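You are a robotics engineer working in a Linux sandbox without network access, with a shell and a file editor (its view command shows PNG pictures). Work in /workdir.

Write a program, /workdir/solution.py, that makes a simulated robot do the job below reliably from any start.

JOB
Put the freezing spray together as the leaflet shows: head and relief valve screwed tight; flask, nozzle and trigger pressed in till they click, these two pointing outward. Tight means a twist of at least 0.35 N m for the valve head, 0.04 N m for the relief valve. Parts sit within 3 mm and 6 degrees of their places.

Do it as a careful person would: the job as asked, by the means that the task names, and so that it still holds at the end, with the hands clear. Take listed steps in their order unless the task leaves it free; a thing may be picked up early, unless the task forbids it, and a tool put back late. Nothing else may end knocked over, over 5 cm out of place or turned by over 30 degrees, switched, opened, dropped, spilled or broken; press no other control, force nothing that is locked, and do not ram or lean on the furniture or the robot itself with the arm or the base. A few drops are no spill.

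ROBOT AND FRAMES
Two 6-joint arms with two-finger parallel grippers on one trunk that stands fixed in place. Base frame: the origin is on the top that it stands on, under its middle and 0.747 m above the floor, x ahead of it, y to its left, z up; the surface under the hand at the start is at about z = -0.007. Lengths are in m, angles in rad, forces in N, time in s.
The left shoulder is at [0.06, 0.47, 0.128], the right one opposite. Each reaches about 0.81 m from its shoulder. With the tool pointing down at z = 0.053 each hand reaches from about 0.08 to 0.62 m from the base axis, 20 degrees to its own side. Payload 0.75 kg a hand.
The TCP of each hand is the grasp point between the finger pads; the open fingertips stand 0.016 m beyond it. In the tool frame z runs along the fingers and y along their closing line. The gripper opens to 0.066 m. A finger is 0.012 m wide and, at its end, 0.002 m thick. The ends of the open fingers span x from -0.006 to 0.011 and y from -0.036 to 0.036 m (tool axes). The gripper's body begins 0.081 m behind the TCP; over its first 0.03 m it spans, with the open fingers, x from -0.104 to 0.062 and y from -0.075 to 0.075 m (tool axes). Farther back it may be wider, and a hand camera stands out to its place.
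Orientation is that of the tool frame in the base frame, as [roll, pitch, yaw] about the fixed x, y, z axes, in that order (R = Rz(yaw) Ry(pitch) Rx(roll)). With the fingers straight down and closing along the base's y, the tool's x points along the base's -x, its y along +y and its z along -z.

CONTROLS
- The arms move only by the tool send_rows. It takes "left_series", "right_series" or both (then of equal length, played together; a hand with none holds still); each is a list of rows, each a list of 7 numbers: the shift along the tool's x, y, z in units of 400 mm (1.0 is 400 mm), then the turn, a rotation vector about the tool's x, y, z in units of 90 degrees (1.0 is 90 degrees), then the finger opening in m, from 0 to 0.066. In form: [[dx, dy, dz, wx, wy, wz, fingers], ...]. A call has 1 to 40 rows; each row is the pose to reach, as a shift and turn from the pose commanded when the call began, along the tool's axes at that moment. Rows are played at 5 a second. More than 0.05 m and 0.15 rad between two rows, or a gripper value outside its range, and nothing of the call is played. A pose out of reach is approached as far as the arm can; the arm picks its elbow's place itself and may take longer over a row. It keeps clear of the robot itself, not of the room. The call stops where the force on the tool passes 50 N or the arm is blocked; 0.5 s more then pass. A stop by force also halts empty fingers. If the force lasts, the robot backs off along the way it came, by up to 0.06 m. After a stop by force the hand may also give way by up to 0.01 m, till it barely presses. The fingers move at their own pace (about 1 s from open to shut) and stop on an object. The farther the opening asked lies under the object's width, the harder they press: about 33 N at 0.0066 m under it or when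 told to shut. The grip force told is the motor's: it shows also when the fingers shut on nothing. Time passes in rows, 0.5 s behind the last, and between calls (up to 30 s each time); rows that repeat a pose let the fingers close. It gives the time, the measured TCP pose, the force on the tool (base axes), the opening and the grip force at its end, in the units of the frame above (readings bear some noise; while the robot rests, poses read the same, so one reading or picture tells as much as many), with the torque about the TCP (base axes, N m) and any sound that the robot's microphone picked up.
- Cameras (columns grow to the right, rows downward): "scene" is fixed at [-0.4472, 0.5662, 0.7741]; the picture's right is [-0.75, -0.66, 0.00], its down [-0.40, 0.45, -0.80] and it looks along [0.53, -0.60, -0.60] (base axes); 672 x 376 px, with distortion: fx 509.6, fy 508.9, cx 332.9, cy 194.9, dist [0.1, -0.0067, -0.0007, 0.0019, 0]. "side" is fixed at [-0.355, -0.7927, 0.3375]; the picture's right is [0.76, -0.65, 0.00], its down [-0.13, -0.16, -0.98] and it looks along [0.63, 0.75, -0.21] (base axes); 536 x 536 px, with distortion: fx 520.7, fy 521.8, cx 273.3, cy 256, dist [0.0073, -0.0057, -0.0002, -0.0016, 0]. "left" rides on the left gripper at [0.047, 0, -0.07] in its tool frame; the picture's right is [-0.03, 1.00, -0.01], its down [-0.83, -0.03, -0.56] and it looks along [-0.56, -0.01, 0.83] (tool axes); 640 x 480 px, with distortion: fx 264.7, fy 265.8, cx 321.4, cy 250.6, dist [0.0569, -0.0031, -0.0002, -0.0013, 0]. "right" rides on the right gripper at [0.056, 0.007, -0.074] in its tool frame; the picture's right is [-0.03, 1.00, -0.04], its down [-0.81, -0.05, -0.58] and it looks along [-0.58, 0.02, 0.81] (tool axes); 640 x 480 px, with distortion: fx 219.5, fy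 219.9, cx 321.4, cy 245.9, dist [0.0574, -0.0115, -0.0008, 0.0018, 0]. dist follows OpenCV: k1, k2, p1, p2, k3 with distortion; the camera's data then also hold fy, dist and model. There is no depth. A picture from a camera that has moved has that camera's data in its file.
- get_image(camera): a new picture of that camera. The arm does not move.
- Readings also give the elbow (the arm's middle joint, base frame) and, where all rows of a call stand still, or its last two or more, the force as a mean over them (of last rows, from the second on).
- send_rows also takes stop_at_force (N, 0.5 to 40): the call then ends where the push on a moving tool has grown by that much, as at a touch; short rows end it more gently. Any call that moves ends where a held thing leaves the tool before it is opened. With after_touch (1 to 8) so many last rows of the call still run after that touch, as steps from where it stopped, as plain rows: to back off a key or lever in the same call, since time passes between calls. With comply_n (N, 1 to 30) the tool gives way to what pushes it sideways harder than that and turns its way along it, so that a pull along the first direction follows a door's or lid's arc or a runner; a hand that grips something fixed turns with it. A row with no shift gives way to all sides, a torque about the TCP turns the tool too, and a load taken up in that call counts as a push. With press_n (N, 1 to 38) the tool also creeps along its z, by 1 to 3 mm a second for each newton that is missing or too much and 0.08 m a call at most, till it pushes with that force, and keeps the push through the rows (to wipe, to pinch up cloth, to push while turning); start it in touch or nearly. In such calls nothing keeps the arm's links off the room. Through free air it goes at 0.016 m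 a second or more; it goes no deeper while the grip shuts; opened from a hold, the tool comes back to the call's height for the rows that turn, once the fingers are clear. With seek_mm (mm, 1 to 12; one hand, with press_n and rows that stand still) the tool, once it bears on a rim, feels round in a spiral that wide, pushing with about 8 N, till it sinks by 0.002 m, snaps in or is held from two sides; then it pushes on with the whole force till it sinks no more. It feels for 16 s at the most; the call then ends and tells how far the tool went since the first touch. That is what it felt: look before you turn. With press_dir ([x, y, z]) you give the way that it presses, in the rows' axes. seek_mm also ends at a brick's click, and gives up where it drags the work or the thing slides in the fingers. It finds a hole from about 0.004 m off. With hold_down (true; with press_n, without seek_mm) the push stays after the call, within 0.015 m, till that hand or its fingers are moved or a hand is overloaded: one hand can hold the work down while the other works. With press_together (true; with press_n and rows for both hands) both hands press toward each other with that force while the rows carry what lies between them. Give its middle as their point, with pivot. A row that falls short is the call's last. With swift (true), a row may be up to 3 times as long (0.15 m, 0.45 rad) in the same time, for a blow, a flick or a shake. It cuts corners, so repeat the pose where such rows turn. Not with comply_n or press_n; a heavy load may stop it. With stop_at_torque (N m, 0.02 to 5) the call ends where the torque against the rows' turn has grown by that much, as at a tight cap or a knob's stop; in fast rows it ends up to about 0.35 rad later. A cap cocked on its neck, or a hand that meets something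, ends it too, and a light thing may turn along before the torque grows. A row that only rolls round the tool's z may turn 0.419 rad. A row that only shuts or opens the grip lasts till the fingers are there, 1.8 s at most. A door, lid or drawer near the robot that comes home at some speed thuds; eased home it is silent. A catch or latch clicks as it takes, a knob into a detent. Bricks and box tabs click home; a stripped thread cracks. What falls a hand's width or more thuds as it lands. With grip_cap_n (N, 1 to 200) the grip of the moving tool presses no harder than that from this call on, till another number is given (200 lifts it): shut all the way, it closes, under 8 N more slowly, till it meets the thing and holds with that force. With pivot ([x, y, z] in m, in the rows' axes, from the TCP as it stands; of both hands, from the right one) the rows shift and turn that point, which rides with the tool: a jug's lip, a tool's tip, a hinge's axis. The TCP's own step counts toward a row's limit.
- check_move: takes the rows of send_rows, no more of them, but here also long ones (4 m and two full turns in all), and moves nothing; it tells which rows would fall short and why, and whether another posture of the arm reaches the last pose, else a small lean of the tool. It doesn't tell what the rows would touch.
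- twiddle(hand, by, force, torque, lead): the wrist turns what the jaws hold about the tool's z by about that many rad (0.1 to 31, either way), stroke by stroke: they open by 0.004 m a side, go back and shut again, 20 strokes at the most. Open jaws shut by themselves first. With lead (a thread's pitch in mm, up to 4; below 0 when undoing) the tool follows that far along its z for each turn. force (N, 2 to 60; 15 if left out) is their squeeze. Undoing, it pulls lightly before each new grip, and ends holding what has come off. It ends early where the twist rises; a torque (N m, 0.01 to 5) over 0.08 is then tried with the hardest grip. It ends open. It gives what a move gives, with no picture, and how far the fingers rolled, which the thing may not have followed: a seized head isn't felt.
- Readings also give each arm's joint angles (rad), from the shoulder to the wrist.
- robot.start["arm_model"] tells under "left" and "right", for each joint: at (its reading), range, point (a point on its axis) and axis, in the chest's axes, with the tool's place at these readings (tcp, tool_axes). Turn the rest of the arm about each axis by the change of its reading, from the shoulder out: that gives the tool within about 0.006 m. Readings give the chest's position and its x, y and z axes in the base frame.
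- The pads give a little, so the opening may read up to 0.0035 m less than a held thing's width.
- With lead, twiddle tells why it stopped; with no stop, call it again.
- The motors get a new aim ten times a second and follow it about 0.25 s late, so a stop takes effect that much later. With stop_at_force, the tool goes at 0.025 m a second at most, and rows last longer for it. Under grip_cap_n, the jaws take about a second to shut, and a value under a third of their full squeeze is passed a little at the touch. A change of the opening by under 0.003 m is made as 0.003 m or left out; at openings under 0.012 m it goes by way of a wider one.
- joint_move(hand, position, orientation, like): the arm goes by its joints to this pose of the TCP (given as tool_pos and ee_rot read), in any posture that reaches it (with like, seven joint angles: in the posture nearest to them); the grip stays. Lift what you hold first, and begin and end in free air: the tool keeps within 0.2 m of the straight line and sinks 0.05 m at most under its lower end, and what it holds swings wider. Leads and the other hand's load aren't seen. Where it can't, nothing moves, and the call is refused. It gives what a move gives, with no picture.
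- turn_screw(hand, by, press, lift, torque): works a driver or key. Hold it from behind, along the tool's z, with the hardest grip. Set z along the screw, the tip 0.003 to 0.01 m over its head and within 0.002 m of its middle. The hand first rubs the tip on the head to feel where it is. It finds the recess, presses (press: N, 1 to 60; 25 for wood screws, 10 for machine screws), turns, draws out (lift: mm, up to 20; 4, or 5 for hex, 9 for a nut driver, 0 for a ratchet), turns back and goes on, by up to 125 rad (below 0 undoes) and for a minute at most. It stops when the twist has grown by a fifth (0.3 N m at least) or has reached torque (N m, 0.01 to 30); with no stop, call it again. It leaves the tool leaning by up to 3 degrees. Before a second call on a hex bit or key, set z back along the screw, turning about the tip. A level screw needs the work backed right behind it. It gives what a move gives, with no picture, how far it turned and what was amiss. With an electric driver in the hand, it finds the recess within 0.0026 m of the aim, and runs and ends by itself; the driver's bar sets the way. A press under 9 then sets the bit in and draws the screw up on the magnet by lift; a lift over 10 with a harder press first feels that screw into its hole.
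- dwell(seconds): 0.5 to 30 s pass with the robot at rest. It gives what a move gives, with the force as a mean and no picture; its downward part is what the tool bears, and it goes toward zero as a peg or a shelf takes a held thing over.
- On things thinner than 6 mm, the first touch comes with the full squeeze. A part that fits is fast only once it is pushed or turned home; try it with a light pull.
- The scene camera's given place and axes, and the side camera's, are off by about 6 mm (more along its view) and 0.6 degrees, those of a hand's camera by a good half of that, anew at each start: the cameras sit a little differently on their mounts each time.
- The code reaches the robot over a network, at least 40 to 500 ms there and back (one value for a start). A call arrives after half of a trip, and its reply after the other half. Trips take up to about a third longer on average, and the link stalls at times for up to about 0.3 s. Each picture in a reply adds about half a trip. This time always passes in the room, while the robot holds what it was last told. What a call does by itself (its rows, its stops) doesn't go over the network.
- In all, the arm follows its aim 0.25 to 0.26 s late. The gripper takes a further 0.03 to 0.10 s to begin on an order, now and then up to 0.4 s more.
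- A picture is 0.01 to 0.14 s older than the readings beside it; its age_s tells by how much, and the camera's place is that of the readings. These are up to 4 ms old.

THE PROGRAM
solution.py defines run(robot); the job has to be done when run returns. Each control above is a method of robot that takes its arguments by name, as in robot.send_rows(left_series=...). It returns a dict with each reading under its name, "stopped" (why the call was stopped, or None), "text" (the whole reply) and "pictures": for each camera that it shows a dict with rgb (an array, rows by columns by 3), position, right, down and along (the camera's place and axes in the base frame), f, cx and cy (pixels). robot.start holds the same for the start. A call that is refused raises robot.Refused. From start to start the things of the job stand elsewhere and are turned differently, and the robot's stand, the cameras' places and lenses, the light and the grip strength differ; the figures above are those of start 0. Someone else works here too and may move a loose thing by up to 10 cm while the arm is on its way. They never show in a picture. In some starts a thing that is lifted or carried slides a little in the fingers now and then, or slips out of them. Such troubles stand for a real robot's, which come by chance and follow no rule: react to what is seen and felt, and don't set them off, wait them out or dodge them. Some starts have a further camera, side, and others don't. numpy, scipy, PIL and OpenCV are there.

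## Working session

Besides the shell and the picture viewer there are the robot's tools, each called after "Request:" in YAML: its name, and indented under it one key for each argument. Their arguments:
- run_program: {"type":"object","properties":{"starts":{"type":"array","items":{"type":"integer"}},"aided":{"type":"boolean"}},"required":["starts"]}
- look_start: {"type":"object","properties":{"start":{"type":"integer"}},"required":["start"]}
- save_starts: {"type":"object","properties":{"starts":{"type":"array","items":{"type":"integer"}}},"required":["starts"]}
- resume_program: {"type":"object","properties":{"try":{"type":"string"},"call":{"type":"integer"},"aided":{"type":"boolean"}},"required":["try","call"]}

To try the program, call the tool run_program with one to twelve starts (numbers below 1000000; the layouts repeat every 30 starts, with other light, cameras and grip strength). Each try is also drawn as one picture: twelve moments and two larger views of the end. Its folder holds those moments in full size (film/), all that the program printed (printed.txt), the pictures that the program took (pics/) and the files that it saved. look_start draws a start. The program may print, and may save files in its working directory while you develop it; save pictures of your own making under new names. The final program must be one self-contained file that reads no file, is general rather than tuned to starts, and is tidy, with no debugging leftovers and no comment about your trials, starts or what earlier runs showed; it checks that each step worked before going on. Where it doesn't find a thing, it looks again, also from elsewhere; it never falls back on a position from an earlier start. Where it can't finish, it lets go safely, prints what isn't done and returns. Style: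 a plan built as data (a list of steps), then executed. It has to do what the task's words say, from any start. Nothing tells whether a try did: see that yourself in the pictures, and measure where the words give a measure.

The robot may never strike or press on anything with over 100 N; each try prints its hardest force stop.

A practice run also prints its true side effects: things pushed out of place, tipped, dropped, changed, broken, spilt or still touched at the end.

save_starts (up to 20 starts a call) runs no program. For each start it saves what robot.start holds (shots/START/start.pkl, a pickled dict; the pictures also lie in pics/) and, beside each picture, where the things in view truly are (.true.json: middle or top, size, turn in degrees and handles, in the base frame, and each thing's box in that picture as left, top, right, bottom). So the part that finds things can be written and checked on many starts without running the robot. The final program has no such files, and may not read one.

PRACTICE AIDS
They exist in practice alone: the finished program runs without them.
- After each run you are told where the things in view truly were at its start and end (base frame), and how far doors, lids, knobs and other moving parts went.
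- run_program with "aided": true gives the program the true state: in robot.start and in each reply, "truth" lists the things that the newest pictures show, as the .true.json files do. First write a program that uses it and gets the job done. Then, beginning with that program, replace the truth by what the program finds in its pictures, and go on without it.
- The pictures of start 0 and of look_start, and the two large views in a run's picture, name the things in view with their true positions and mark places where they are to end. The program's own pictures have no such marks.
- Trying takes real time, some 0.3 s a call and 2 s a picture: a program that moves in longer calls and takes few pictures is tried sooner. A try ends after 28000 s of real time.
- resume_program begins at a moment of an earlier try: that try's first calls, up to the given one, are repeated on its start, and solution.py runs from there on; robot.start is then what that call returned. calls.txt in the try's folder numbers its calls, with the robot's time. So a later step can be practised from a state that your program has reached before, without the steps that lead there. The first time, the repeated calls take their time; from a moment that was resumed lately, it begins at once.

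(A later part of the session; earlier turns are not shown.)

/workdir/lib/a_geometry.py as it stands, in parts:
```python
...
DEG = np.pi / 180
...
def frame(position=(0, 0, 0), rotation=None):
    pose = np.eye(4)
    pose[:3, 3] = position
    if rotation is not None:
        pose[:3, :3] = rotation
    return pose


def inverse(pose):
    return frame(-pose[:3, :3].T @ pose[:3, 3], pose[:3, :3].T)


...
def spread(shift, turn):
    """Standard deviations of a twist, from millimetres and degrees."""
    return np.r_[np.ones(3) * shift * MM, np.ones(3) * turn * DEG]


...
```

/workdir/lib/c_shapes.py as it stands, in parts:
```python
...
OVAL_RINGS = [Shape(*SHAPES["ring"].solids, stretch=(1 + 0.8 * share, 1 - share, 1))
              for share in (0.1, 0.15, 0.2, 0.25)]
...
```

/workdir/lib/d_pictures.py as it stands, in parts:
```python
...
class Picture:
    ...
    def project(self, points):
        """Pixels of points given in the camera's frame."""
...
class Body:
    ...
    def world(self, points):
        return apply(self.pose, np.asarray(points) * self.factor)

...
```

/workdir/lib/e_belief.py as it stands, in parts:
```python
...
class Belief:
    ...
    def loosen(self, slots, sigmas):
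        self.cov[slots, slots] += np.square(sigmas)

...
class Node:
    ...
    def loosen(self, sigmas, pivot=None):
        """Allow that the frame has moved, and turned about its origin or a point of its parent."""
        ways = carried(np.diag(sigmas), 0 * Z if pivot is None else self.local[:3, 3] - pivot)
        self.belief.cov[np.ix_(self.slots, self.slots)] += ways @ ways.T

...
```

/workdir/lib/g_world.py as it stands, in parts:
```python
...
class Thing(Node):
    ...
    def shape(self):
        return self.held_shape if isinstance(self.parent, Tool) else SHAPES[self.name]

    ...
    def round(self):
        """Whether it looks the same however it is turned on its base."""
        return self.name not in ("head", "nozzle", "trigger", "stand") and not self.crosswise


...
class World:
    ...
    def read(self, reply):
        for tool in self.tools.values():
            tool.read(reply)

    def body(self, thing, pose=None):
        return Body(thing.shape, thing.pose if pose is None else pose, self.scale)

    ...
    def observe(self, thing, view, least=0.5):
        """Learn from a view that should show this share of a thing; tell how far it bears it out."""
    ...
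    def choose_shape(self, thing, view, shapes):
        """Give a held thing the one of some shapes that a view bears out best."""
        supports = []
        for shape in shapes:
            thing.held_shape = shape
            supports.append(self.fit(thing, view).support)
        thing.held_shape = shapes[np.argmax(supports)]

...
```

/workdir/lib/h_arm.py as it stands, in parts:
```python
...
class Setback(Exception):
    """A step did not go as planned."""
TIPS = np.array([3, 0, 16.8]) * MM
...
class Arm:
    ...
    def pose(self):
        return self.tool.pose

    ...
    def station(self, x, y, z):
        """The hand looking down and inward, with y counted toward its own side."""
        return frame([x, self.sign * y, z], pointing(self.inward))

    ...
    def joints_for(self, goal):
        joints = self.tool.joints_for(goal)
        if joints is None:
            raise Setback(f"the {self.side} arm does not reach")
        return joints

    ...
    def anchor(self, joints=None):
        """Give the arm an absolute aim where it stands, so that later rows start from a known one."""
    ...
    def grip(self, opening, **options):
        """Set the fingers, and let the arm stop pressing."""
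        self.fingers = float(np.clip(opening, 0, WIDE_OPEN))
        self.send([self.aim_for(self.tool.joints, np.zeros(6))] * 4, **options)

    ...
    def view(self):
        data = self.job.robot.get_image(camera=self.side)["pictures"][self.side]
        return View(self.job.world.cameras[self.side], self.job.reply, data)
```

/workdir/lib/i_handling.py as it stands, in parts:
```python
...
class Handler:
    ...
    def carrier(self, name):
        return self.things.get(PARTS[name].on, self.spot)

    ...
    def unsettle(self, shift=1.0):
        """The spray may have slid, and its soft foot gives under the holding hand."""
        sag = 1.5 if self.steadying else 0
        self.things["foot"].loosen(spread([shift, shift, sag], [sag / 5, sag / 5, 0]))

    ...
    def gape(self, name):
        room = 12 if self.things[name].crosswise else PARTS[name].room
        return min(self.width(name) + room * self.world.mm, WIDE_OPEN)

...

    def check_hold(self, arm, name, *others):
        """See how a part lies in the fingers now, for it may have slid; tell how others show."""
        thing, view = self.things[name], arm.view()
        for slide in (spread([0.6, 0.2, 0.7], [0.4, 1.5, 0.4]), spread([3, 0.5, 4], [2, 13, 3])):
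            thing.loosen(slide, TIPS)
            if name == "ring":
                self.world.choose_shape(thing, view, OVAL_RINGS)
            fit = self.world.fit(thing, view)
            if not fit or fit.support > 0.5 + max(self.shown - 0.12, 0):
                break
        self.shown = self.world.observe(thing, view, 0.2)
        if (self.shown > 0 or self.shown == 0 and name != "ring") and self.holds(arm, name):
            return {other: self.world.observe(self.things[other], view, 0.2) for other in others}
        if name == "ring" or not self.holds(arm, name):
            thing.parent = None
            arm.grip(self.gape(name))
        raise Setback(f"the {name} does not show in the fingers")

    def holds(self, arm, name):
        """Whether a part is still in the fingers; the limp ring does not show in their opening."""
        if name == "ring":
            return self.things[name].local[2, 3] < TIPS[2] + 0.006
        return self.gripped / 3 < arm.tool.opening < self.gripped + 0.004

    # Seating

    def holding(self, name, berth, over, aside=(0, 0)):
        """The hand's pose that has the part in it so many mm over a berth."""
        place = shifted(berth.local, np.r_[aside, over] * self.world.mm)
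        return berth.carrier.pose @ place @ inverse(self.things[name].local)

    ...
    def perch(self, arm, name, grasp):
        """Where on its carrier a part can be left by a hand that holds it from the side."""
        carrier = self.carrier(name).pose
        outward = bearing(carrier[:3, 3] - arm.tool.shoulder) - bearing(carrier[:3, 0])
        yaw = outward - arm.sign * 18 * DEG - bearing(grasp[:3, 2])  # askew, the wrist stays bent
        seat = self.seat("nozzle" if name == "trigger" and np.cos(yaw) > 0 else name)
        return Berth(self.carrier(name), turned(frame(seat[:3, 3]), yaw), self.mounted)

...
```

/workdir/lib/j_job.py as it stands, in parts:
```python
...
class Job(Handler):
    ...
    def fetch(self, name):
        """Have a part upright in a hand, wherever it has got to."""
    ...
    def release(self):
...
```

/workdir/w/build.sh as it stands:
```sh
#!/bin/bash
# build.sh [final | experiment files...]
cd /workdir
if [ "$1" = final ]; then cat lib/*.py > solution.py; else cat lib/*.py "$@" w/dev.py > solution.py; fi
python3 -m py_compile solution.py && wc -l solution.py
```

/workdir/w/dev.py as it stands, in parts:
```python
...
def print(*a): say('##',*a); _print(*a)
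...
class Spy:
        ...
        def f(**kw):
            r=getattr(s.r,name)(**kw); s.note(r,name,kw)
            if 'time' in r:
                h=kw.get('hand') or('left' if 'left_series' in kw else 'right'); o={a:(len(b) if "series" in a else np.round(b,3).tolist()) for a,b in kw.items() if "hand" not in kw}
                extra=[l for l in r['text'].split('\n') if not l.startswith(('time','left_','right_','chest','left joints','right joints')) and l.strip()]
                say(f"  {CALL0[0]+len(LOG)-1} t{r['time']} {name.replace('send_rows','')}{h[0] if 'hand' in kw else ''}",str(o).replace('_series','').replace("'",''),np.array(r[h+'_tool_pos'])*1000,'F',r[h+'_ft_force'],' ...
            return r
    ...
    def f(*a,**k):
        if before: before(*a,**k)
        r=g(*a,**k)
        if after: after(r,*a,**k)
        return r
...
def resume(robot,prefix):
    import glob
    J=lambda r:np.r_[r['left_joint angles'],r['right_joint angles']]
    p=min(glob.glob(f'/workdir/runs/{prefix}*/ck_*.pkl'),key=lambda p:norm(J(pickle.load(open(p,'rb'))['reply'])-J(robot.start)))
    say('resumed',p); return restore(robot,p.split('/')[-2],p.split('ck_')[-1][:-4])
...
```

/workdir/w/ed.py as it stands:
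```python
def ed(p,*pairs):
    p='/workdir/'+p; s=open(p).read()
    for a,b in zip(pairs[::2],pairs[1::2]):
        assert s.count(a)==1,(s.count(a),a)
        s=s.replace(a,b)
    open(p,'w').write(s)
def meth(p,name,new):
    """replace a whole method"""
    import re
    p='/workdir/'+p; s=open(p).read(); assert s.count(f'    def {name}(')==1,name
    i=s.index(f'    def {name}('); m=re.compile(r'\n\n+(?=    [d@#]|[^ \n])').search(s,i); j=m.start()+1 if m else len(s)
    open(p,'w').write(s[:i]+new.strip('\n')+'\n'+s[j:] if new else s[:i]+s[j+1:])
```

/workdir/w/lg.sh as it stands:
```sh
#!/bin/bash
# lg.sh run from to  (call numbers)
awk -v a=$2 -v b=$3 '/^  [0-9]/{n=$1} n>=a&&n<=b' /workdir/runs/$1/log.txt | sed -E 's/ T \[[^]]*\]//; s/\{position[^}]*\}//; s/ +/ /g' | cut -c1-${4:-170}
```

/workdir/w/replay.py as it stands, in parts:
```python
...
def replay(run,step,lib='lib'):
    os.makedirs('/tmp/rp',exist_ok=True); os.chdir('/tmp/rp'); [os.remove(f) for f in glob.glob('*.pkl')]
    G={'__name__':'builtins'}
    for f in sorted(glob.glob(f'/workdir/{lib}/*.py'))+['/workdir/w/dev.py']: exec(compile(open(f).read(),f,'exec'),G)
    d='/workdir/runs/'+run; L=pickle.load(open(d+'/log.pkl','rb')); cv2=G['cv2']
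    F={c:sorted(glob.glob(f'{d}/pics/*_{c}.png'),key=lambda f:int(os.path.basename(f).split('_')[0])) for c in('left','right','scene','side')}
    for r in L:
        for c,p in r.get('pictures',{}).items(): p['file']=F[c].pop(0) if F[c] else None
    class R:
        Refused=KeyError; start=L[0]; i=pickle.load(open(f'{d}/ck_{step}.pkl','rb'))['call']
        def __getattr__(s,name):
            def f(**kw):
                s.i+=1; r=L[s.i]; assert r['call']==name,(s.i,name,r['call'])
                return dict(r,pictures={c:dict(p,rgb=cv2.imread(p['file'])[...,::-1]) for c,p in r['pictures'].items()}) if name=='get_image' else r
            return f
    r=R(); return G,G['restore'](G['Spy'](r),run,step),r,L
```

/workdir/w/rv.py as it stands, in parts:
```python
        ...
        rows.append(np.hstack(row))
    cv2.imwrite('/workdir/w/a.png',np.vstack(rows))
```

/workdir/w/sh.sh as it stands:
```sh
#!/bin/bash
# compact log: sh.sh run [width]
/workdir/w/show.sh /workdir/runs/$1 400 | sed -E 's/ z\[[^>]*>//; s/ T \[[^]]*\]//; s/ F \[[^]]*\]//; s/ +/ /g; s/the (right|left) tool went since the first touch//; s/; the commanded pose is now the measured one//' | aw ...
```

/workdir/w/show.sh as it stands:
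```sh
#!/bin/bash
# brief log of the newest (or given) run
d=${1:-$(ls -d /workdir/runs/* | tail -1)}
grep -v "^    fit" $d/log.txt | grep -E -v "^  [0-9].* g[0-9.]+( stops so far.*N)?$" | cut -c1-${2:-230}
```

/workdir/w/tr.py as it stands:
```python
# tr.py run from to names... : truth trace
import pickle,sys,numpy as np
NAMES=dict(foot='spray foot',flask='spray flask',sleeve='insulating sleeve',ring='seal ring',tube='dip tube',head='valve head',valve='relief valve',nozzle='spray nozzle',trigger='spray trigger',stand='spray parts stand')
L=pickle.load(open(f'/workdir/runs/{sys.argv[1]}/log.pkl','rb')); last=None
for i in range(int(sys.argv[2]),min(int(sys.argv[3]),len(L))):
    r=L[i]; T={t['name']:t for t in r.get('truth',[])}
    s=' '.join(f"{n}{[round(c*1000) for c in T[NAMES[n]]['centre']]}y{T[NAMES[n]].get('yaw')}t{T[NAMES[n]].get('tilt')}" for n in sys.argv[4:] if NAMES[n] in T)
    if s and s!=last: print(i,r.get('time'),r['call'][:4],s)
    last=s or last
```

Request:
run_program:
  starts: [187,191,196,197,201,202,205,207]
  aided: true

```text
start 187: the program ran to its end; ended at 2583 s after 1976 calls; force stops 0; side effects: none; picture: runs/085_start187/film.png
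truly, at the start (base frame, m): spray foot middle [0.154, -0.103, 0.009], turned 90.0 degrees; insulating sleeve middle [0.202, -0.357, 0.032], turned 133.0 degrees; seal ring middle [0.165, 0.04, 0.013]; dip tube middle [0.094, 0.063, 0.057], turned 171.0 degrees; spray flask middle [0.108, -0.245, 0.056], turned 113.0 degrees; valve head middle [0.216, -0.256, 0.019], turned 126.0 degrees; relief valve middle [0.146, 0.087, 0.019], turned -108.0 degrees; spray nozzle middle [0.159, 0.19, 0.042], turned 92.0 degrees; spray trigger middle [0.091, 0.188, 0.036], turned -86.0 degrees; spray parts stand middle [0.13, 0.111, 0.045], turned 92.0 degrees
truly, at the end (base frame, m): spray foot middle [0.255, -0.003, 0.009], turned 50.0 degrees; insulating sleeve middle [0.255, -0.003, 0.056], turned 126.0 degrees; seal ring middle [0.256, -0.003, 0.104]; dip tube middle [0.255, -0.004, 0.086], turned 130.0 degrees; spray flask middle [0.255, -0.003, 0.064], turned 160.0 degrees; valve head middle [0.255, -0.003, 0.129], turned -20.0 degrees; relief valve middle [0.148, 0.084, 0.019], turned -148.0 degrees; spray nozzle middle [0.159, 0.19, 0.042], turned 92.0 degrees; spray trigger middle [0.09, 0.175, 0.038], turned -88.0 degrees; spray parts stand middle [0.13, 0.111, 0.045], turned 92.0 degrees
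Setback (slide the sleeve over the flask): the sleeve is not where it was
Setback (see that the head has not squeezed the seal ring out): the head does not come tight
Setback (see that the head has not squeezed the seal ring out): the head does not come tight
Setback (screw the relief valve on tight): the valve caught on its way in
Setback (screw the relief valve on tight): the valve caught on its way in
Setback (screw the relief valve on tight): the valve caught on its way in
Setback (screw the relief valve on tight): the valve caught on its way in
Not done: screw the relief valve on tight; turn the pegs clear of the holding hand; drop; press the trigger on, pointing outward; drop; press the nozzle on, pointing outward; check that the valve head is still tight; clear the hands and check the spray
1977 calls, 7024 s, cpu 182 s

start 191: the program ran to its end; ended at 1369 s after 892 calls; force stops 0; side effects: none; picture: runs/085_start191/film.png
truly, at the start (base frame, m): spray foot middle [0.171, 0.113, 0.011], turned -119.0 degrees; insulating sleeve middle [0.156, 0.304, 0.034], turned -75.0 degrees; seal ring middle [0.033, -0.165, 0.016]; dip tube middle [0.106, -0.178, 0.06], turned 147.0 degrees; spray flask middle [0.227, 0.222, 0.059], turned -64.0 degrees; valve head middle [0.151, 0.211, 0.022], turned -60.0 degrees; relief valve middle [0.026, -0.231, 0.021], turned -139.0 degrees; spray nozzle middle [0.064, -0.321, 0.045], turned 55.0 degrees; spray trigger middle [0.127, -0.291, 0.041], turned 100.0 degrees; leaflet middle [0.403, 0.07, 0.13], turned -89.0 degrees; drying beads tub middle [0.43, -0.608, 0.042], turned -87.0 degrees; spray parts stand middle [0.077, -0.232, 0.048], turned -80.0 degrees
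truly, at the end (base frame, m): spray foot middle [0.123, -0.02, 0.011], turned -114.0 degrees; insulating sleeve middle [0.123, -0.019, 0.059], turned -16.0 degrees; seal ring middle [0.121, -0.02, 0.108]; spray flask middle [0.123, -0.02, 0.067], turned -105.0 degrees; valve head middle [0.123, -0.02, 0.134], turned 93.0 degrees; relief valve middle [0.022, -0.233, 0.021], turned -24.0 degrees; spray nozzle middle [0.064, -0.32, 0.045], turned 55.0 degrees; spray trigger middle [0.126, -0.29, 0.041], turned 100.0 degrees; spray parts stand middle [0.076, -0.231, 0.048], turned -80.0 degrees; drying beads tub middle [0.43, -0.608, 0.042], turned -87.0 degrees; leaflet middle [0.403, 0.07, 0.13], turned -89.0 degrees
Setback (set the valve head on the neck): the head is not where it was
Setback (screw the relief valve on tight): the valve caught on its way in
Setback (screw the relief valve on tight): the valve caught on its way in
Setback (screw the relief valve on tight): the valve caught on its way in
Setback (screw the relief valve on tight): the valve caught on its way in
Not done: screw the relief valve on tight; turn the pegs clear of the holding hand; drop; press the trigger on, pointing outward; drop; press the nozzle on, pointing outward; check that the valve head is still tight; clear the hands and check the spray
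893 calls, 3353 s, cpu 147 s

start 196: the program ran to its end; ended at 1521 s after 1200 calls; force stops 0; side effects: none; picture: runs/085_start196/film.png
truly, at the start (base frame, m): spray foot middle [0.129, 0.107, 0.012], turned -91.0 degrees; insulating sleeve middle [0.201, 0.383, 0.036], turned -100.0 degrees; seal ring middle [0.202, -0.045, 0.017]; dip tube middle [0.261, -0.09, 0.061], turned 94.0 degrees; spray flask middle [0.142, 0.234, 0.06], turned -97.0 degrees; valve head middle [0.036, 0.316, 0.023], turned -33.0 degrees; relief valve middle [0.199, -0.096, 0.022], turned -95.0 degrees; spray nozzle middle [0.16, -0.194, 0.046], turned -105.0 degrees; spray trigger middle [0.241, -0.187, 0.041], turned 97.0 degrees; leaflet middle [0.477, 0.169, 0.14], turned -90.0 degrees; spray parts stand middle [0.212, -0.126, 0.049], turned -105.0 degrees
truly, at the end (base frame, m): spray foot middle [0.11, 0.0, 0.012], turned -147.0 degrees; insulating sleeve middle [0.11, 0.001, 0.06], turned -128.0 degrees; seal ring middle [0.11, 0.002, 0.109]; dip tube middle [0.11, 0.001, 0.091], turned -9.0 degrees; spray flask middle [0.11, 0.0, 0.068], turned 158.0 degrees; valve head middle [0.11, 0.0, 0.134], turned -167.0 degrees; relief valve middle [0.11, 0.0, 0.161], turned 59.0 degrees; spray nozzle middle [0.179, -0.242, 0.009], turned -75.0 degrees; spray trigger middle [0.14, 0.007, 0.134], turned -168.0 degrees; spray parts stand middle [0.213, -0.125, 0.049], turned -104.0 degrees; leaflet middle [0.477, 0.169, 0.14], turned -90.0 degrees; drying beads tub middle [0.519, -0.511, 0.036], turned -130.0 degrees
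Setback (screw the relief valve on tight): the valve caught on its way in
Setback (screw the relief valve on tight): the valve caught on its way in
Setback (screw the relief valve on tight): the valve caught on its way in
dropped nozzle 90
Setback (press the nozzle on, pointing outward): a move was refused: it found no way there; nothing moved
Setback (press the nozzle on, pointing outward): a move was refused: it found no way there; nothing moved
Setback (press the nozzle on, pointing outward): a move was refused: it found no way there; nothing moved
Setback (press the nozzle on, pointing outward): a move was refused: it found no way there; nothing moved
Not done: press the nozzle on, pointing outward; check that the valve head is still tight; clear the hands and check the spray
1197 calls, 3680 s, cpu 276 s

start 197: the program ran to its end; ended at 1209 s after 793 calls; force stops 0; side effects: none; picture: runs/085_start197/film.png
truly, at the start (base frame, m): spray foot middle [0.164, 0.03, 0.007], turned -88.0 degrees; insulating sleeve middle [0.117, 0.318, 0.031], turned -124.0 degrees; seal ring middle [0.247, -0.117, 0.012]; dip tube middle [0.315, -0.113, 0.057], turned 87.0 degrees; spray flask middle [0.263, 0.197, 0.057], turned -85.0 degrees; valve head middle [0.168, 0.179, 0.018], turned -83.0 degrees; relief valve middle [0.252, -0.185, 0.017], turned -116.0 degrees; spray nozzle middle [0.24, -0.272, 0.042], turned -90.0 degrees; spray trigger middle [0.32, -0.245, 0.037], turned 106.0 degrees; leaflet middle [0.467, 0.094, 0.124], turned -90.0 degrees; spray parts stand middle [0.276, -0.189, 0.046], turned -90.0 degrees
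truly, at the end (base frame, m): spray foot middle [0.121, -0.008, 0.007], turned -23.0 degrees; insulating sleeve middle [0.121, -0.009, 0.057], turned 175.0 degrees; seal ring middle [0.123, -0.009, 0.109]; dip tube middle [0.12, -0.008, 0.089], turned 111.0 degrees; spray flask middle [0.121, -0.008, 0.066], turned -58.0 degrees; valve head middle [0.121, -0.008, 0.135], turned -168.0 degrees; relief valve middle [0.121, -0.008, 0.163], turned 144.0 degrees; spray nozzle middle [0.241, -0.272, 0.042], turned -86.0 degrees; spray trigger middle [0.413, -0.252, 0.001], turned -21.0 degrees; spray parts stand middle [0.269, -0.186, 0.046], turned -85.0 degrees; leaflet middle [0.36, 0.155, 0.124], turned -120.0 degrees
dropped trigger 90
Setback (press the trigger on, pointing outward): a move was refused: it found no way there; nothing moved
Setback (press the trigger on, pointing outward): a move was refused: it found no way there; nothing moved
Setback (press the trigger on, pointing outward): a move was refused: it found no way there; nothing moved
Setback (press the trigger on, pointing outward): a move was refused: it found no way there; nothing moved
Not done: press the trigger on, pointing outward; drop; press the nozzle on, pointing outward; check that the valve head is still tight; clear the hands and check the spray
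790 calls, 3193 s, cpu 163 s

start 201: the program ran to its end; ended at 1529 s after 857 calls; force stops 0; side effects: none; picture: runs/085_start201/film.png
truly, at the start (base frame, m): spray foot middle [0.172, 0.113, 0.009], turned -103.0 degrees; insulating sleeve middle [0.326, 0.361, 0.032], turned -96.0 degrees; seal ring middle [0.14, -0.077, 0.014]; dip tube middle [0.212, -0.038, 0.056], turned 22.0 degrees; spray flask middle [0.282, 0.213, 0.056], turned -60.0 degrees; valve head middle [0.083, 0.27, 0.02], turned -93.0 degrees; relief valve middle [0.19, -0.119, 0.019], turned -111.0 degrees; spray nozzle middle [0.218, -0.203, 0.042], turned -58.0 degrees; spray trigger middle [0.27, -0.156, 0.038], turned 122.0 degrees; leaflet middle [0.462, 0.003, 0.132], turned -80.0 degrees; spray parts stand middle [0.204, -0.121, 0.045], turned -58.0 degrees
truly, at the end (base frame, m): spray foot middle [0.109, 0.023, 0.009], turned 0.0 degrees; insulating sleeve middle [0.109, 0.022, 0.056], turned -146.0 degrees; seal ring middle [0.109, 0.022, 0.103]; dip tube middle [0.108, 0.023, 0.086], turned 59.0 degrees; spray flask middle [0.109, 0.023, 0.063], turned -16.0 degrees; valve head middle [0.109, 0.023, 0.128], turned -171.0 degrees; relief valve middle [0.109, 0.023, 0.154], turned -160.0 degrees; spray nozzle middle [0.22, -0.205, 0.042], turned -58.0 degrees; spray trigger middle [0.322, -0.153, 0.003], turned -177.0 degrees; spray parts stand middle [0.207, -0.122, 0.045], turned -58.0 degrees
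Setback (slide the sleeve over the flask): the sleeve is not where it was
dropped trigger 90
Setback (press the trigger on, pointing outward): a move was refused: it found no way there; nothing moved
Setback (press the trigger on, pointing outward): a move was refused: it found no way there; nothing moved
Setback (press the trigger on, pointing outward): a move was refused: it found no way there; nothing moved
Setback (press the trigger on, pointing outward): a move was refused: it found no way there; nothing moved
Not done: press the trigger on, pointing outward; drop; press the nozzle on, pointing outward; check that the valve head is still tight; clear the hands and check the spray
854 calls, 3903 s, cpu 181 s

start 202: the program ran to its end; ended at 1301 s after 958 calls; force stops 0; side effects: none; picture: runs/085_start202/film.png
truly, at the start (base frame, m): spray foot middle [0.121, 0.034, 0.006], turned -77.0 degrees; insulating sleeve middle [0.112, 0.265, 0.03], turned -48.0 degrees; seal ring middle [0.233, -0.079, 0.011]; dip tube middle [0.276, -0.138, 0.056], turned 29.0 degrees; spray flask middle [0.252, 0.215, 0.055], turned -101.0 degrees; valve head middle [0.104, 0.138, 0.017], turned -88.0 degrees; relief valve middle [0.198, -0.105, 0.016], turned -129.0 degrees; spray nozzle middle [0.138, -0.208, 0.04], turned -106.0 degrees; spray trigger middle [0.211, -0.238, 0.036], turned 48.0 degrees; leaflet middle [0.444, 0.097, 0.135], turned -82.0 degrees; spray parts stand middle [0.215, -0.153, 0.044], turned -128.0 degrees
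truly, at the end (base frame, m): spray foot middle [0.123, -0.005, 0.006], turned 165.0 degrees; insulating sleeve middle [0.123, -0.005, 0.055], turned 16.0 degrees; seal ring middle [0.125, -0.005, 0.105]; dip tube middle [0.123, -0.006, 0.086], turned -159.0 degrees; spray flask middle [0.123, -0.005, 0.063], turned 68.0 degrees; valve head middle [0.123, -0.005, 0.131], turned -170.0 degrees; relief valve middle [0.123, -0.005, 0.159], turned -49.0 degrees; spray nozzle middle [0.186, -0.224, 0.007], turned -95.0 degrees; spray trigger middle [0.155, 0.0, 0.131], turned -170.0 degrees; spray parts stand middle [0.22, -0.15, 0.044], turned -127.0 degrees; leaflet middle [0.444, 0.097, 0.135], turned -82.0 degrees
Setback (see that the head has not squeezed the seal ring out): the ring stands out from under the head
dropped nozzle 90
Setback (press the nozzle on, pointing outward): a move was refused: it found no way there; nothing moved
Setback (press the nozzle on, pointing outward): a move was refused: it found no way there; nothing moved
Setback (press the nozzle on, pointing outward): a move was refused: it found no way there; nothing moved
Setback (press the nozzle on, pointing outward): a move was refused: it found no way there; nothing moved
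Not done: press the nozzle on, pointing outward; check that the valve head is still tight; clear the hands and check the spray
955 calls, 3825 s, cpu 197 s

start 205: the program ran to its end; ended at 1275 s after 791 calls; force stops 0; side effects: none; picture: runs/085_start205/film.png
truly, at the start (base frame, m): spray foot middle [0.137, 0.012, 0.005], turned -56.0 degrees; insulating sleeve middle [0.195, 0.34, 0.028], turned -75.0 degrees; seal ring middle [0.198, -0.086, 0.009]; dip tube middle [0.265, -0.086, 0.053], turned -131.0 degrees; spray flask middle [0.148, 0.22, 0.053], turned -90.0 degrees; valve head middle [0.051, 0.231, 0.016], turned -94.0 degrees; relief valve middle [0.187, -0.158, 0.015], turned 172.0 degrees; spray nozzle middle [0.184, -0.232, 0.038], turned -93.0 degrees; spray trigger middle [0.256, -0.224, 0.034], turned 87.0 degrees; leaflet middle [0.383, 0.157, 0.118], turned -92.0 degrees; spray parts stand middle [0.222, -0.155, 0.042], turned -93.0 degrees
truly, at the end (base frame, m): spray foot middle [0.127, 0.014, 0.005], turned -90.0 degrees; insulating sleeve middle [0.128, 0.014, 0.053], turned -80.0 degrees; seal ring middle [0.126, 0.015, 0.102]; dip tube middle [0.127, 0.014, 0.083], turned -115.0 degrees; spray flask middle [0.127, 0.014, 0.06], turned -85.0 degrees; valve head middle [0.127, 0.014, 0.127], turned -171.0 degrees; relief valve middle [0.127, 0.014, 0.153], turned 69.0 degrees; spray nozzle middle [0.084, 0.007, 0.158], turned -171.0 degrees; spray trigger middle [0.157, 0.018, 0.127], turned -172.0 degrees; spray parts stand middle [0.221, -0.158, 0.042], turned -94.0 degrees; leaflet middle [0.383, 0.157, 0.118], turned -92.0 degrees
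dropped valve 0
The spray is put together.
792 calls, 4085 s, cpu 151 s

start 207: the program ran to its end; ended at 1507 s after 1053 calls; force stops 0; side effects: none; picture: runs/085_start207/film.png
truly, at the start (base frame, m): spray foot middle [0.164, 0.002, 0.011], turned -62.0 degrees; insulating sleeve middle [0.095, 0.21, 0.033], turned -94.0 degrees; seal ring middle [0.035, -0.1, 0.015]; dip tube middle [0.094, -0.162, 0.058], turned -141.0 degrees; spray flask middle [0.23, 0.154, 0.057], turned -135.0 degrees; valve head middle [0.268, 0.223, 0.021], turned -84.0 degrees; relief valve middle [0.011, -0.161, 0.02], turned 20.0 degrees; spray nozzle middle [0.005, -0.246, 0.043], turned -102.0 degrees; spray trigger middle [0.075, -0.248, 0.039], turned 78.0 degrees; leaflet middle [0.389, -0.104, 0.136], turned -101.0 degrees; spray parts stand middle [0.053, -0.177, 0.047], turned -102.0 degrees
truly, at the end (base frame, m): spray foot middle [0.165, 0.003, 0.011], turned 58.0 degrees; insulating sleeve middle [0.165, 0.004, 0.057], turned -32.0 degrees; seal ring middle [0.165, 0.004, 0.105]; dip tube middle [0.164, 0.003, 0.087], turned -24.0 degrees; spray flask middle [0.165, 0.003, 0.065], turned -15.0 degrees; valve head middle [0.165, 0.003, 0.13], turned -160.0 degrees; relief valve middle [0.165, 0.003, 0.156], turned -9.0 degrees; spray nozzle middle [0.054, -0.225, 0.011], turned 70.0 degrees; spray trigger middle [0.193, 0.013, 0.13], turned -162.0 degrees; spray parts stand middle [0.047, -0.18, 0.047], turned -102.0 degrees; leaflet middle [0.389, -0.104, 0.136], turned -101.0 degrees
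Setback (see that the head has not squeezed the seal ring out): the ring stands out from under the head
Setback (see that the head has not squeezed the seal ring out): the ring stands out from under the head
dropped nozzle 90
Setback (press the nozzle on, pointing outward): a move was refused: it found no way there; nothing moved
Setback (press the nozzle on, pointing outward): a move was refused: it found no way there; nothing moved
Setback (press the nozzle on, pointing outward): a move was refused: it found no way there; nothing moved
Setback (press the nozzle on, pointing outward): a move was refused: it found no way there; nothing moved
Not done: press the nozzle on, pointing outward; check that the valve head is still tight; clear the hands and check the spray
1050 calls, 4843 s, cpu 208 s
```

```bash
cd /workdir && export OMP_NUM_THREADS=1 OPENBLAS_NUM_THREADS=1; for s in 187 191 196; do w/sh.sh 085_start$s 130 | awk '/screw valve/{f=1} f' | head -9 | tr '\n' ';'; echo; done; n=$(grep -m1 "screw valve" runs/085_start191/log.txt | awk '{print $6}'); w/lg.sh 085_start191 $((n+14)) $((n+50)) 100 | grep -v "fit.* \(foot\|flask\|ring\|tube\|sleeve\)" | uniq; python w/tr.py 085_start191 $((n+22)) $((n+50)) valve head | cut -c1-90
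```

```text
== 14 screw valve call 1433 real 5946 k 0.930;in hand valve swing -60 [-1.1 0.2 4.5] [ 2.2 -1.2] op -0.1;sink left 3.7 False;sink left 3.7 False;sink left 8.3 False;sink left 3.7 False;sink left 3.2 False;sink left 3.6 False;## Setback (screw the relief valve on tight): the valve caught on its way in;
== 14 screw valve call 568 real 2303 k 0.952;in hand valve swing -15 [ 0.2 0.3 -0.3] [0.6 0.6] op -0.6;sink left 4.2 False;sink left 5.2 False;sink left 6.2 False;sink left 6.0 False;sink left 7.3 False;sink left 5.7 False;## Setback (screw the relief valve on tight): the valve caught on its way in;
== 14 screw valve call 551 real 1658 k 0.941;in hand valve swing -75 [ 0.8 0.1 -1.6] [0.7 0.6] op -1.0;sink left 5.8 False;sink left 6.4 False;sink left 5.9 False;sink left 6.5 False;sink left 6.5 False;sink left 6.6 False;## Setback (screw the relief valve on tight): the valve caught on its way in;
 582 t965.4 {right: 14} [125.1 -82.2 198. ] F [-3.0, -14.7, -7.2] op15.3 g32.8
 fit 583r valve sup0.91 seen1.00 len131 m0.4 [-0.3 -0.2 0.4 -0.1 0.3 0. ]
 fit 583r head sup0.77 seen0.78 len460 m2.4 [ 0.5 0.5 1.3 -0.3 0.1 0.2]
 584 t969.4 {right: 10} [126.4 -19.6 201.9] F [-2.6, -19.0, -8.6] op15.3 g33.0
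 fit 585r valve sup0.89 seen1.00 len131 m0.3 [-0.3 -0.1 0.1 -0.2 0.6 0. ]
 fit 585r head sup0.79 seen0.83 len441 m1.2 [-0. 0.1 -0.7 -0.2 -0. 0.2]
 586 t971.8 {right: 3} [125.5 -18.9 189.3] F [0.4, 5.8, 5.8] op15.3 g32.9
 fit 587r valve sup0.88 seen1.00 len131 m0.3 [-0.3 -0.1 0.2 -0.2 0.3 0. ]
 fit 587r head sup0.80 seen0.71 len416 m1.0 [-0. 0.1 -0.1 -0.2 0. 0.1]
 588 t974.0 {right: 2} [126.1 -18. 189.3] F [1.3, 11.4, 5.5] op15.3 g33.5
 589 t975.2 {right: 2} [126.5 -18.6 185.6] F [0.5, 4.5, 6.8] op15.3 g32.9
 590 t976.5 {right: 2} [126.4 -18.5 185.1] F [2.8, 12.1, 17.4] op15.3 g33.2
 591 t977.6 {right: 2} [126.2 -18.3 185. ] F [3.2, 12.5, 19.4] op15.3 g33.1
 592 t978.9 {right: 2} [126.2 -18.1 184.8] F [1.4, 8.5, 19.1] op15.3 g32.7
sink left 4.2 False
 593 t980.1 {right: 2} [125.3 -18.8 184.1] F [-0.8, -4.5, -9.4] op15.1 g33.1
 fit 594r valve sup0.85 seen1.00 len132 m0.2 [-0.1 -0. 0.2 0. -0. 0. ]
 fit 594r head sup0.85 seen0.68 len414 m1.0 [-0. 0.1 0.1 -0.2 0.1 0.2]
 595 t982.3 {right: 2} [126.2 -18.4 184.9] F [1.3, 11.6, -0.3] op15.1 g32.7
 596 t983.5 {right: 2} [126.4 -17.9 186.3] F [2.6, 18.4, 3.0] op15.1 g33.2
 597 t984.6 {right: 2} [126.6 -17.7 184.9] F [-0.3, 6.6, 9.5] op15.1 g33.5
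 598 t985.8 {right: 2} [126.6 -17.5 184.8] F [0.4, 7.8, 13.9] op15.1 g32.4
 599 t987.0 {right: 2} [126.7 -17.4 184.8] F [0.6, 12.4, 17.6] op15.1 g33.2
 600 t988.2 {right: 2} [126.7 -17.4 184.8] F [1.3, 9.6, 16.3] op15.1 g32.8
sink left 5.2 False
 601 t989.4 {right: 2} [127.3 -16.2 190.6] F [-2.6, -9.8, -8.1] op15.1 g32.6
 fit 602r valve sup0.89 seen1.00 len131 m0.2 [-0.2 -0.1 0. -0.2 0.5 0. ]
 fit 602r head sup0.80 seen0.77 len448 m0.8 [-0. 0.1 -0.2 -0.2 0. 0.1]
 603 t991.6 {right: 2} [126.7 -16.5 188.2] F [-0.6, -11.4, -2.6] op15.1 g33.7
 604 t992.9 {right: 2} [126.7 -16.4 187.8] F [-1.4, -7.3, -1.2] op15.1 g33.1
 605 t994.0 {right: 2} [126.8 -16.4 187.8] F [-1.3, -2.3, 2.6] op15.1 g32.9
 606 t995.2 {right: 2} [127.3 -16.3 187.4] F [0.1, -5.0, 1.3] op15.1 g33.4
 607 t996.4 {right: 2} [127. -16.9 187.4] F [0.3, -1.0, -2.8] op15.1 g33.0
 608 t997.6 {right: 2} [126.5 -16.7 184.8] F [3.7, 17.4, 5.4] op15.1 g32.7
 609 t998.8 {right: 2} [126.4 -16.3 184.8] F [-0.8, 3.7, 12.1] op15.1 g33.3
 610 t1000.0 {right: 2} [126.4 -16.3 184.8] F [-1.6, -7.4, 7.2] op15.1 g33.2
 611 t1001.2 {right: 2} [126.4 -16.2 184.8] F [1.5, 8.6, 19.5] op15.1 g33.0
sink left 6.2 False
 612 t1002.4 {right: 2} [127. -16.5 188.3] F [-1.0, -10.1, -8.6] op15.1 g33.1
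 fit 613r valve sup0.95 seen1.00 len132 m0.5 [-0.3 -0.1 0.2 -0.4 0.4 0. ]
 fit 613r head sup0.80 seen0.73 len435 m0.8 [ 0.1 -0.2 0.2 0. 0.2 0.1]
 614 t1004.7 {right: 2} [127.4 -17.2 188.2] F [0.8, 11.6, 2.7] op15.1 g33.0
 615 t1005.9 {right: 2} [126.4 -19.9 187.6] F [-1.1, -1.5, -2.1] op15.1 g32.7
 616 t1007.1 {right: 2} [126.6 -18.5 187.6] F [1.0, 10.1, 4.9] op15.1 g32.9
 617 t1008.3 {right: 2} [127.7 -18.8 187.9] F [0.2, 5.3, 0.8] op15.1 g33.5
 618 t1009.5 {right: 2} [127.6 -18.8 187.9] F [0.7, -1.2, -2.2] op15.1 g33.4
590 976.5 send valve[123, -21, 167]y170.0t1 head[122, -19, 132]y93.0t0
591 977.6 send valve[123, -20, 167]y170.0t1 head[122, -20, 132]y93.0t0
592 978.9 send valve[123, -20, 166]y171.0t1 head[122, -19, 132]y93.0t0
593 980.1 send valve[122, -21, 166]y172.0t1 head[122, -20, 133]y93.0t0
595 982.3 send valve[123, -21, 167]y172.0t1 head[122, -20, 132]y93.0t0
596 983.5 send valve[123, -20, 168]y172.0t1 head[122, -20, 132]y93.0t0
597 984.6 send valve[124, -20, 167]y172.0t1 head[122, -20, 132]y93.0t0
599 987.0 send valve[124, -19, 166]y172.0t2 head[122, -20, 132]y93.0t0
601 989.4 send valve[124, -18, 172]y172.0t2 head[122, -20, 132]y93.0t0
602 None get_ valve[124, -18, 173]y172.0t2 head[122, -20, 132]y93.0t0
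603 991.6 send valve[124, -18, 170]y172.0t1 head[122, -20, 132]y93.0t0
605 994.0 send valve[124, -18, 170]y173.0t1 head[122, -20, 132]y93.0t0
606 995.2 send valve[124, -18, 169]y172.0t1 head[122, -20, 132]y93.0t0
607 996.4 send valve[124, -19, 169]y172.0t1 head[122, -20, 132]y93.0t0
608 997.6 send valve[124, -19, 166]y172.0t1 head[122, -20, 132]y93.0t0
609 998.8 send valve[124, -19, 166]y172.0t2 head[122, -20, 132]y93.0t0
610 1000.0 send valve[124, -18, 166]y172.0t2 head[122, -20, 132]y93.0t0
612 1002.4 send valve[124, -19, 170]y173.0t1 head[122, -20, 132]y93.0t0
614 1004.7 send valve[124, -20, 170]y173.0t1 head[122, -20, 132]y93.0t0
615 1005.9 send valve[123, -22, 169]y172.0t1 head[122, -20, 132]y93.0t0
616 1007.1 send valve[124, -21, 169]y172.0t1 head[122, -20, 132]y93.0t0
617 1008.3 send valve[125, -21, 169]y172.0t1 head[122, -20, 132]y93.0t0
```

```bash
cd /workdir && export OMP_NUM_THREADS=1 OPENBLAS_NUM_THREADS=1; cat > w/est.py <<'E'
# est.py name run:step...   replay of the in-hand estimation alone; prints believed tilt (world, tool axes) and truth
import sys; sys.path.insert(0,'/workdir/w')
from replay import *
import numpy as np, cv2
name=sys.argv[1]; tl=[]
for rs in sys.argv[2:]:
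    run,step=rs.split(':'); G,j,r,L=replay(run,int(step)); H=G['Handler']; ch=H.check_hold; G['say']=lambda *a:0
    class Stop(Exception): pass
    def stop(*a): raise Stop
    H.check_hold=stop
    try: j.fetch(name)
    except Stop: pass
    t=j.things[name]; a=[a for a in j.arms if a.tool is t.parent][0]; c=j.carrier(name); out=[]
    for i in [i for i in range(r.i+1,len(L)) if L[i]['call']=='get_image'][:14]:
        j.reply=[x for x in L[:i] if x['call']!='get_image'][-1]; r.i=i-1; j.world.read(j.reply)
        if not j.holds(a,name): break
        if len(out)==2 or len(out)>4: j.unsettle()
        ch(j,a,name,*j.mounted*(len(out)>1)); T={x['name']:x for x in L[i].get('truth',[])}
        tilt=(a.pose[:3,:3].T@(t.pose[:3,2]-[0,0,1]))[:2]*57.3
        out.append(f"{tilt[0]:.1f},{tilt[1]:.1f}/{T.get(G['NAMES'][name],{}).get('tilt')}")
        if len(out)==5:
            r.i=i-1; v=a.view(); cam=v.camera.pose; im=cv2.resize((255*(v.picture.rgb[...,::-1].clip(0,255)/255)**.6).astype(np.uint8),None,fx=3,fy=3,interpolation=cv2.INTER_CUBIC); b=j.world.body(t)
            P=v.picture.project(G['apply'](G['inverse'](cam),b.world(b.shape.points))); m=(P.mean(0)*3).astype(int)
            for p in P: cv2.circle(im,tuple(int(x) for x in (p+.5)*3),1,(0,255,255),-1)
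            tl.append(im[m[1]-170:m[1]+170,m[0]-170:m[0]+170][::-1,::-1])
    print(run,*out)
cv2.imwrite('/workdir/w/a.png',np.hstack(tl[:3]))
E
python w/est.py valve 085_start191:14 085_start196:14 085_start187:14 085_start202:14 2>&1 | tail
```

```text
085_start191 0.5,0.2/0 0.6,0.7/0 -0.1,-0.4/1 -0.5,-0.4/1 -0.5,-0.3/1 -0.3,-0.1/1 -0.3,-1.3/2 -0.5,-0.5/1 -0.8,-0.6/2 -0.3,-0.9/3 -0.4,-0.2/2 -0.6,-0.0/2 -0.7,-0.4/3 -0.6,-0.1/3
085_start196 0.5,0.3/0 0.4,0.4/0 0.2,-0.2/1 0.0,-0.3/1 -0.4,-0.2/1 -0.0,-0.4/2 0.5,-1.0/3 0.2,-0.5/2 -0.4,0.0/2 -0.1,-0.2/2 0.4,-0.6/3 0.0,-0.2/3 0.2,-0.3/3 0.3,-0.4/3
085_start187 0.6,0.2/1 1.1,1.0/2 0.2,0.2/2 0.4,0.2/2 0.1,-0.2/2 0.0,-0.1/3 -0.1,0.0/3 0.0,-0.2/3 -0.5,0.0/4 -0.2,-0.1/4 -0.6,0.2/5 -0.8,0.3/5 -0.3,-0.3/5 -0.5,-0.3/5
085_start202 0.6,0.0/0 0.6,0.1/0 0.9,-0.1/1 -0.1,-0.1/1 -0.2,-0.3/1
```

View /workdir/w/a.png

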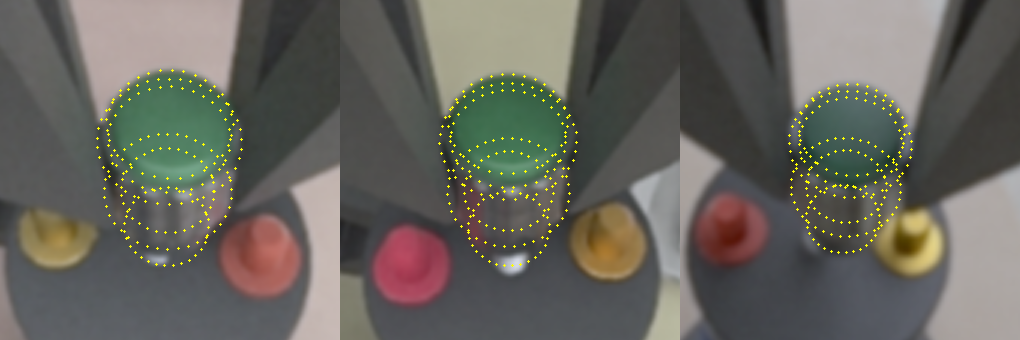

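```bash
cd /workdir && export OMP_NUM_THREADS=1 OPENBLAS_NUM_THREADS=1; cat > /tmp/e6.py <<'E'
exec(open('/workdir/w/ed.py').read())
meth('lib/i_handling.py','check_hold','''
    def check_hold(self, arm, name, *others):
        """See how a part lies in the fingers now, for it may have slid; tell how others show."""
        view = arm.view()
        fit = self.world.fit(self.things[name], view)
        # The same sight again would add only its errors.
        if not (fit and self.shown > 0 and fit.support > 0.38 + self.shown and fit.surprise < 1.5):
            self.follow_slide(self.things[name], view)
        if (self.shown > 0 or self.shown == 0 and name != "ring") and self.holds(arm, name):
            return {other: self.world.observe(self.things[other], view, 0.2) for other in others}
        if name == "ring" or not self.holds(arm, name):
            self.things[name].parent = None
            arm.grip(self.gape(name))
        raise Setback(f"the {name} does not show in the fingers")

    def follow_slide(self, thing, view):
        for slide in (spread([0.6, 0.2, 0.7], [0.4, 1.5, 0.4]), spread([3, 0.5, 4], [1, 13, 2])):
            thing.loosen(slide, TIPS)
            if thing.name == "ring":
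                self.world.choose_shape(thing, view, OVAL_RINGS)
            fit = self.world.fit(thing, view)
            if not fit or fit.support > 0.5 + max(self.shown - 0.12, 0):
                break
        self.shown = self.world.observe(thing, view, 0.2)
''')
ed('w/est.py',"        ch(j,a,name,","        r0=r.i; f=j.world.fit(t,a.view()); r.i=r0\n        ch(j,a,name,",'''out.append(f"{tilt''','''out.append(f"s{f.surprise:.1f}:{tilt''')
E
python /tmp/e6.py; python w/est.py valve 085_start191:14 085_start196:14 085_start187:14 085_start202:14 2>&1 | tail; for n in tube:8 head:9 sleeve:3 flask:2 trigger:17 nozzle:19; do echo -n "$n "; python w/est.py ${n%:*} 085_start205:${n#*:} 2>&1 | grep -m1 085_; done
```

```text
085_start191 s0.4:0.5,0.2/0 s0.2:0.4,0.6/0 s0.4:0.0,-0.5/1 s0.3:0.2,-0.5/1 s0.4:0.5,-0.5/1 s0.4:0.8,-0.4/1 s0.5:1.3,-1.5/2 s0.6:1.6,-0.9/1 s0.6:1.8,-1.1/2 s0.6:2.8,-1.5/3 s0.7:3.1,-1.0/2 s0.6:3.2,-0.8/2 s0.6:3.4,-1.2/3 s0.6:4.0,-1.0/3
085_start196 s0.8:0.5,0.3/0 s0.3:0.5,0.3/0 s0.2:0.6,-0.3/1 s0.3:0.7,-0.5/1 s0.3:0.8,-0.5/1 s0.3:1.4,-0.8/2 s0.3:2.1,-1.5/3 s0.3:2.1,-1.1/2 s0.3:1.8,-0.6/2 s0.3:2.2,-0.9/2 s0.3:2.9,-1.4/3 s0.3:2.7,-0.9/3 s0.3:2.9,-1.1/3 s0.3:3.0,-1.2/3
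085_start187 s1.6:0.6,0.2/1 s0.6:0.4,1.0/2 s0.5:-1.0,0.1/2 s0.5:-1.2,0.1/2 s0.5:-1.8,-0.2/2 s0.5:-2.3,-0.2/3 s0.5:-2.8,-0.0/3 s0.5:-3.0,-0.3/3 s0.5:-3.8,-0.0/4 s0.5:-3.7,-0.1/4 s0.5:-4.3,0.2/5 s0.5:-4.6,0.3/5 s0.5:-4.3,-0.3/5 s0.5:-4.6,-0.3/5
085_start202 s0.6:0.6,0.0/0 s0.2:0.3,-0.0/0 s0.8:0.3,-0.2/1 s0.7:-0.2,-0.1/1 s0.7:0.2,-0.2/1
tube:8 085_start205 s0.4:-0.6,0.1/0 s0.9:-0.7,-0.1/0 s0.2:-0.7,-0.3/0 s0.2:0.0,0.3/1 s0.1:0.3,0.1/1
head:9 085_start205 s0.9:0.0,-0.1/0 s0.2:-0.1,-0.3/0 s0.6:0.4,0.4/1 s0.5:0.3,0.6/1 s0.9:0.3,-0.2/0
sleeve:3 085_start205 s0.6:-0.0,0.2/0 s1.0:-0.0,0.2/0 s1.1:-0.1,-0.4/0 s0.5:0.1,-0.5/0 s0.3:-0.0,-0.5/0
flask:2 085_start205 s0.3:0.1,-0.1/0 s0.2:-0.4,0.1/0 s0.4:0.0,0.1/0 s0.5:-0.1,-0.1/0 s0.5:0.0,-0.1/0
trigger:17 085_start205 s0.9:0.4,0.1/0 s0.4:0.2,-0.0/0 s0.6:0.6,0.5/1 s1.3:0.1,0.0/1 s1.1:0.8,-0.3/0
nozzle:19 085_start205 s0.8:1.2,0.6/1 s0.7:1.0,0.4/0 s1.4:0.5,0.0/1 s1.7:0.2,-0.5/0 s0.8:0.5,-0.0/0
```

```bash
cd /workdir; grep "^==" runs/085_start197/log.txt | tail -4; cat > w/x6.py <<'E'

def run(robot):
    j=resume(robot,'085_start197'); j.anchor(); a=j.worker; n='trigger'; t=j.things[n]; aloft=a.station(0.2,0.3,0.3)
    berth=j.perch(a,n,inverse(t.local)); level=j.holding(n,berth,0)@frame(-0.04*Z); level[2,3]=.34
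    q1=a.joints_for(level); q0=a.joints_for(aloft); print((q0/DEG).round(),(q1/DEG).round())
    def go(tag,q):
        try: a.anchor(q); print(tag,'ok'); return True
        except Setback as s: print(tag,str(s)[20:])
    for s in (1,.1,.25,.4,.55,.7,.85,1): go(f'share {s}',q0+s*(q1-q0))
    go('back',q0)
    j.release(); go('released',q1); go('back',q0)
E
w/build.sh w/x6.py
```

```text
== None recover call 748 real 3116 k 0.997
== 17 mount trigger call 750 real 3120 k 0.997
== None recover call 754 real 3134 k 0.997
== None give_up call 756 real 3138 k 0.997
2389 solution.py
```

Request:
resume_program:
  try: "085_start197"
  call: 750
  aided: true

```text
start 197: the program ran to its end; ended at 1151 s after 2 calls; force stops 0; side effects: w cryo grip is still touched; w cryo trigger is still touched; picture: runs/086_start197/film.png
truly, at the start (base frame, m): spray foot middle [0.164, 0.03, 0.007], turned -88.0 degrees; insulating sleeve middle [0.117, 0.318, 0.031], turned -124.0 degrees; seal ring middle [0.247, -0.117, 0.012]; dip tube middle [0.315, -0.113, 0.057], turned 87.0 degrees; spray flask middle [0.263, 0.197, 0.057], turned -85.0 degrees; valve head middle [0.168, 0.179, 0.018], turned -83.0 degrees; relief valve middle [0.252, -0.185, 0.017], turned -116.0 degrees; spray nozzle middle [0.24, -0.272, 0.042], turned -90.0 degrees; spray trigger middle [0.32, -0.245, 0.037], turned 106.0 degrees; leaflet middle [0.467, 0.094, 0.124], turned -90.0 degrees; spray parts stand middle [0.276, -0.189, 0.046], turned -90.0 degrees
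truly, at the end (base frame, m): spray foot middle [0.121, -0.008, 0.007], turned -23.0 degrees; insulating sleeve middle [0.121, -0.008, 0.073], turned 175.0 degrees; seal ring middle [0.123, -0.009, 0.109]; dip tube middle [0.12, -0.008, 0.089], turned 111.0 degrees; spray flask middle [0.121, -0.008, 0.066], turned -58.0 degrees; valve head middle [0.121, -0.008, 0.135], turned -168.0 degrees; relief valve middle [0.121, -0.008, 0.163], turned 144.0 degrees; spray nozzle middle [0.241, -0.272, 0.042], turned -86.0 degrees; spray trigger middle [0.21, -0.309, 0.289], turned 11.0 degrees; spray parts stand middle [0.269, -0.186, 0.046], turned -85.0 degrees; leaflet middle [0.36, 0.155, 0.124], turned -120.0 degrees
CRASH oft); print((q0/DEG).round(),(q1/DEG).round())
  File "solution.py", line 1109, in joints_for
    raise Setback(f"the {self.side} arm does not reach")
<run_path>.Setback: the right arm does not reach

3 calls, 8 s, cpu 0 s
```

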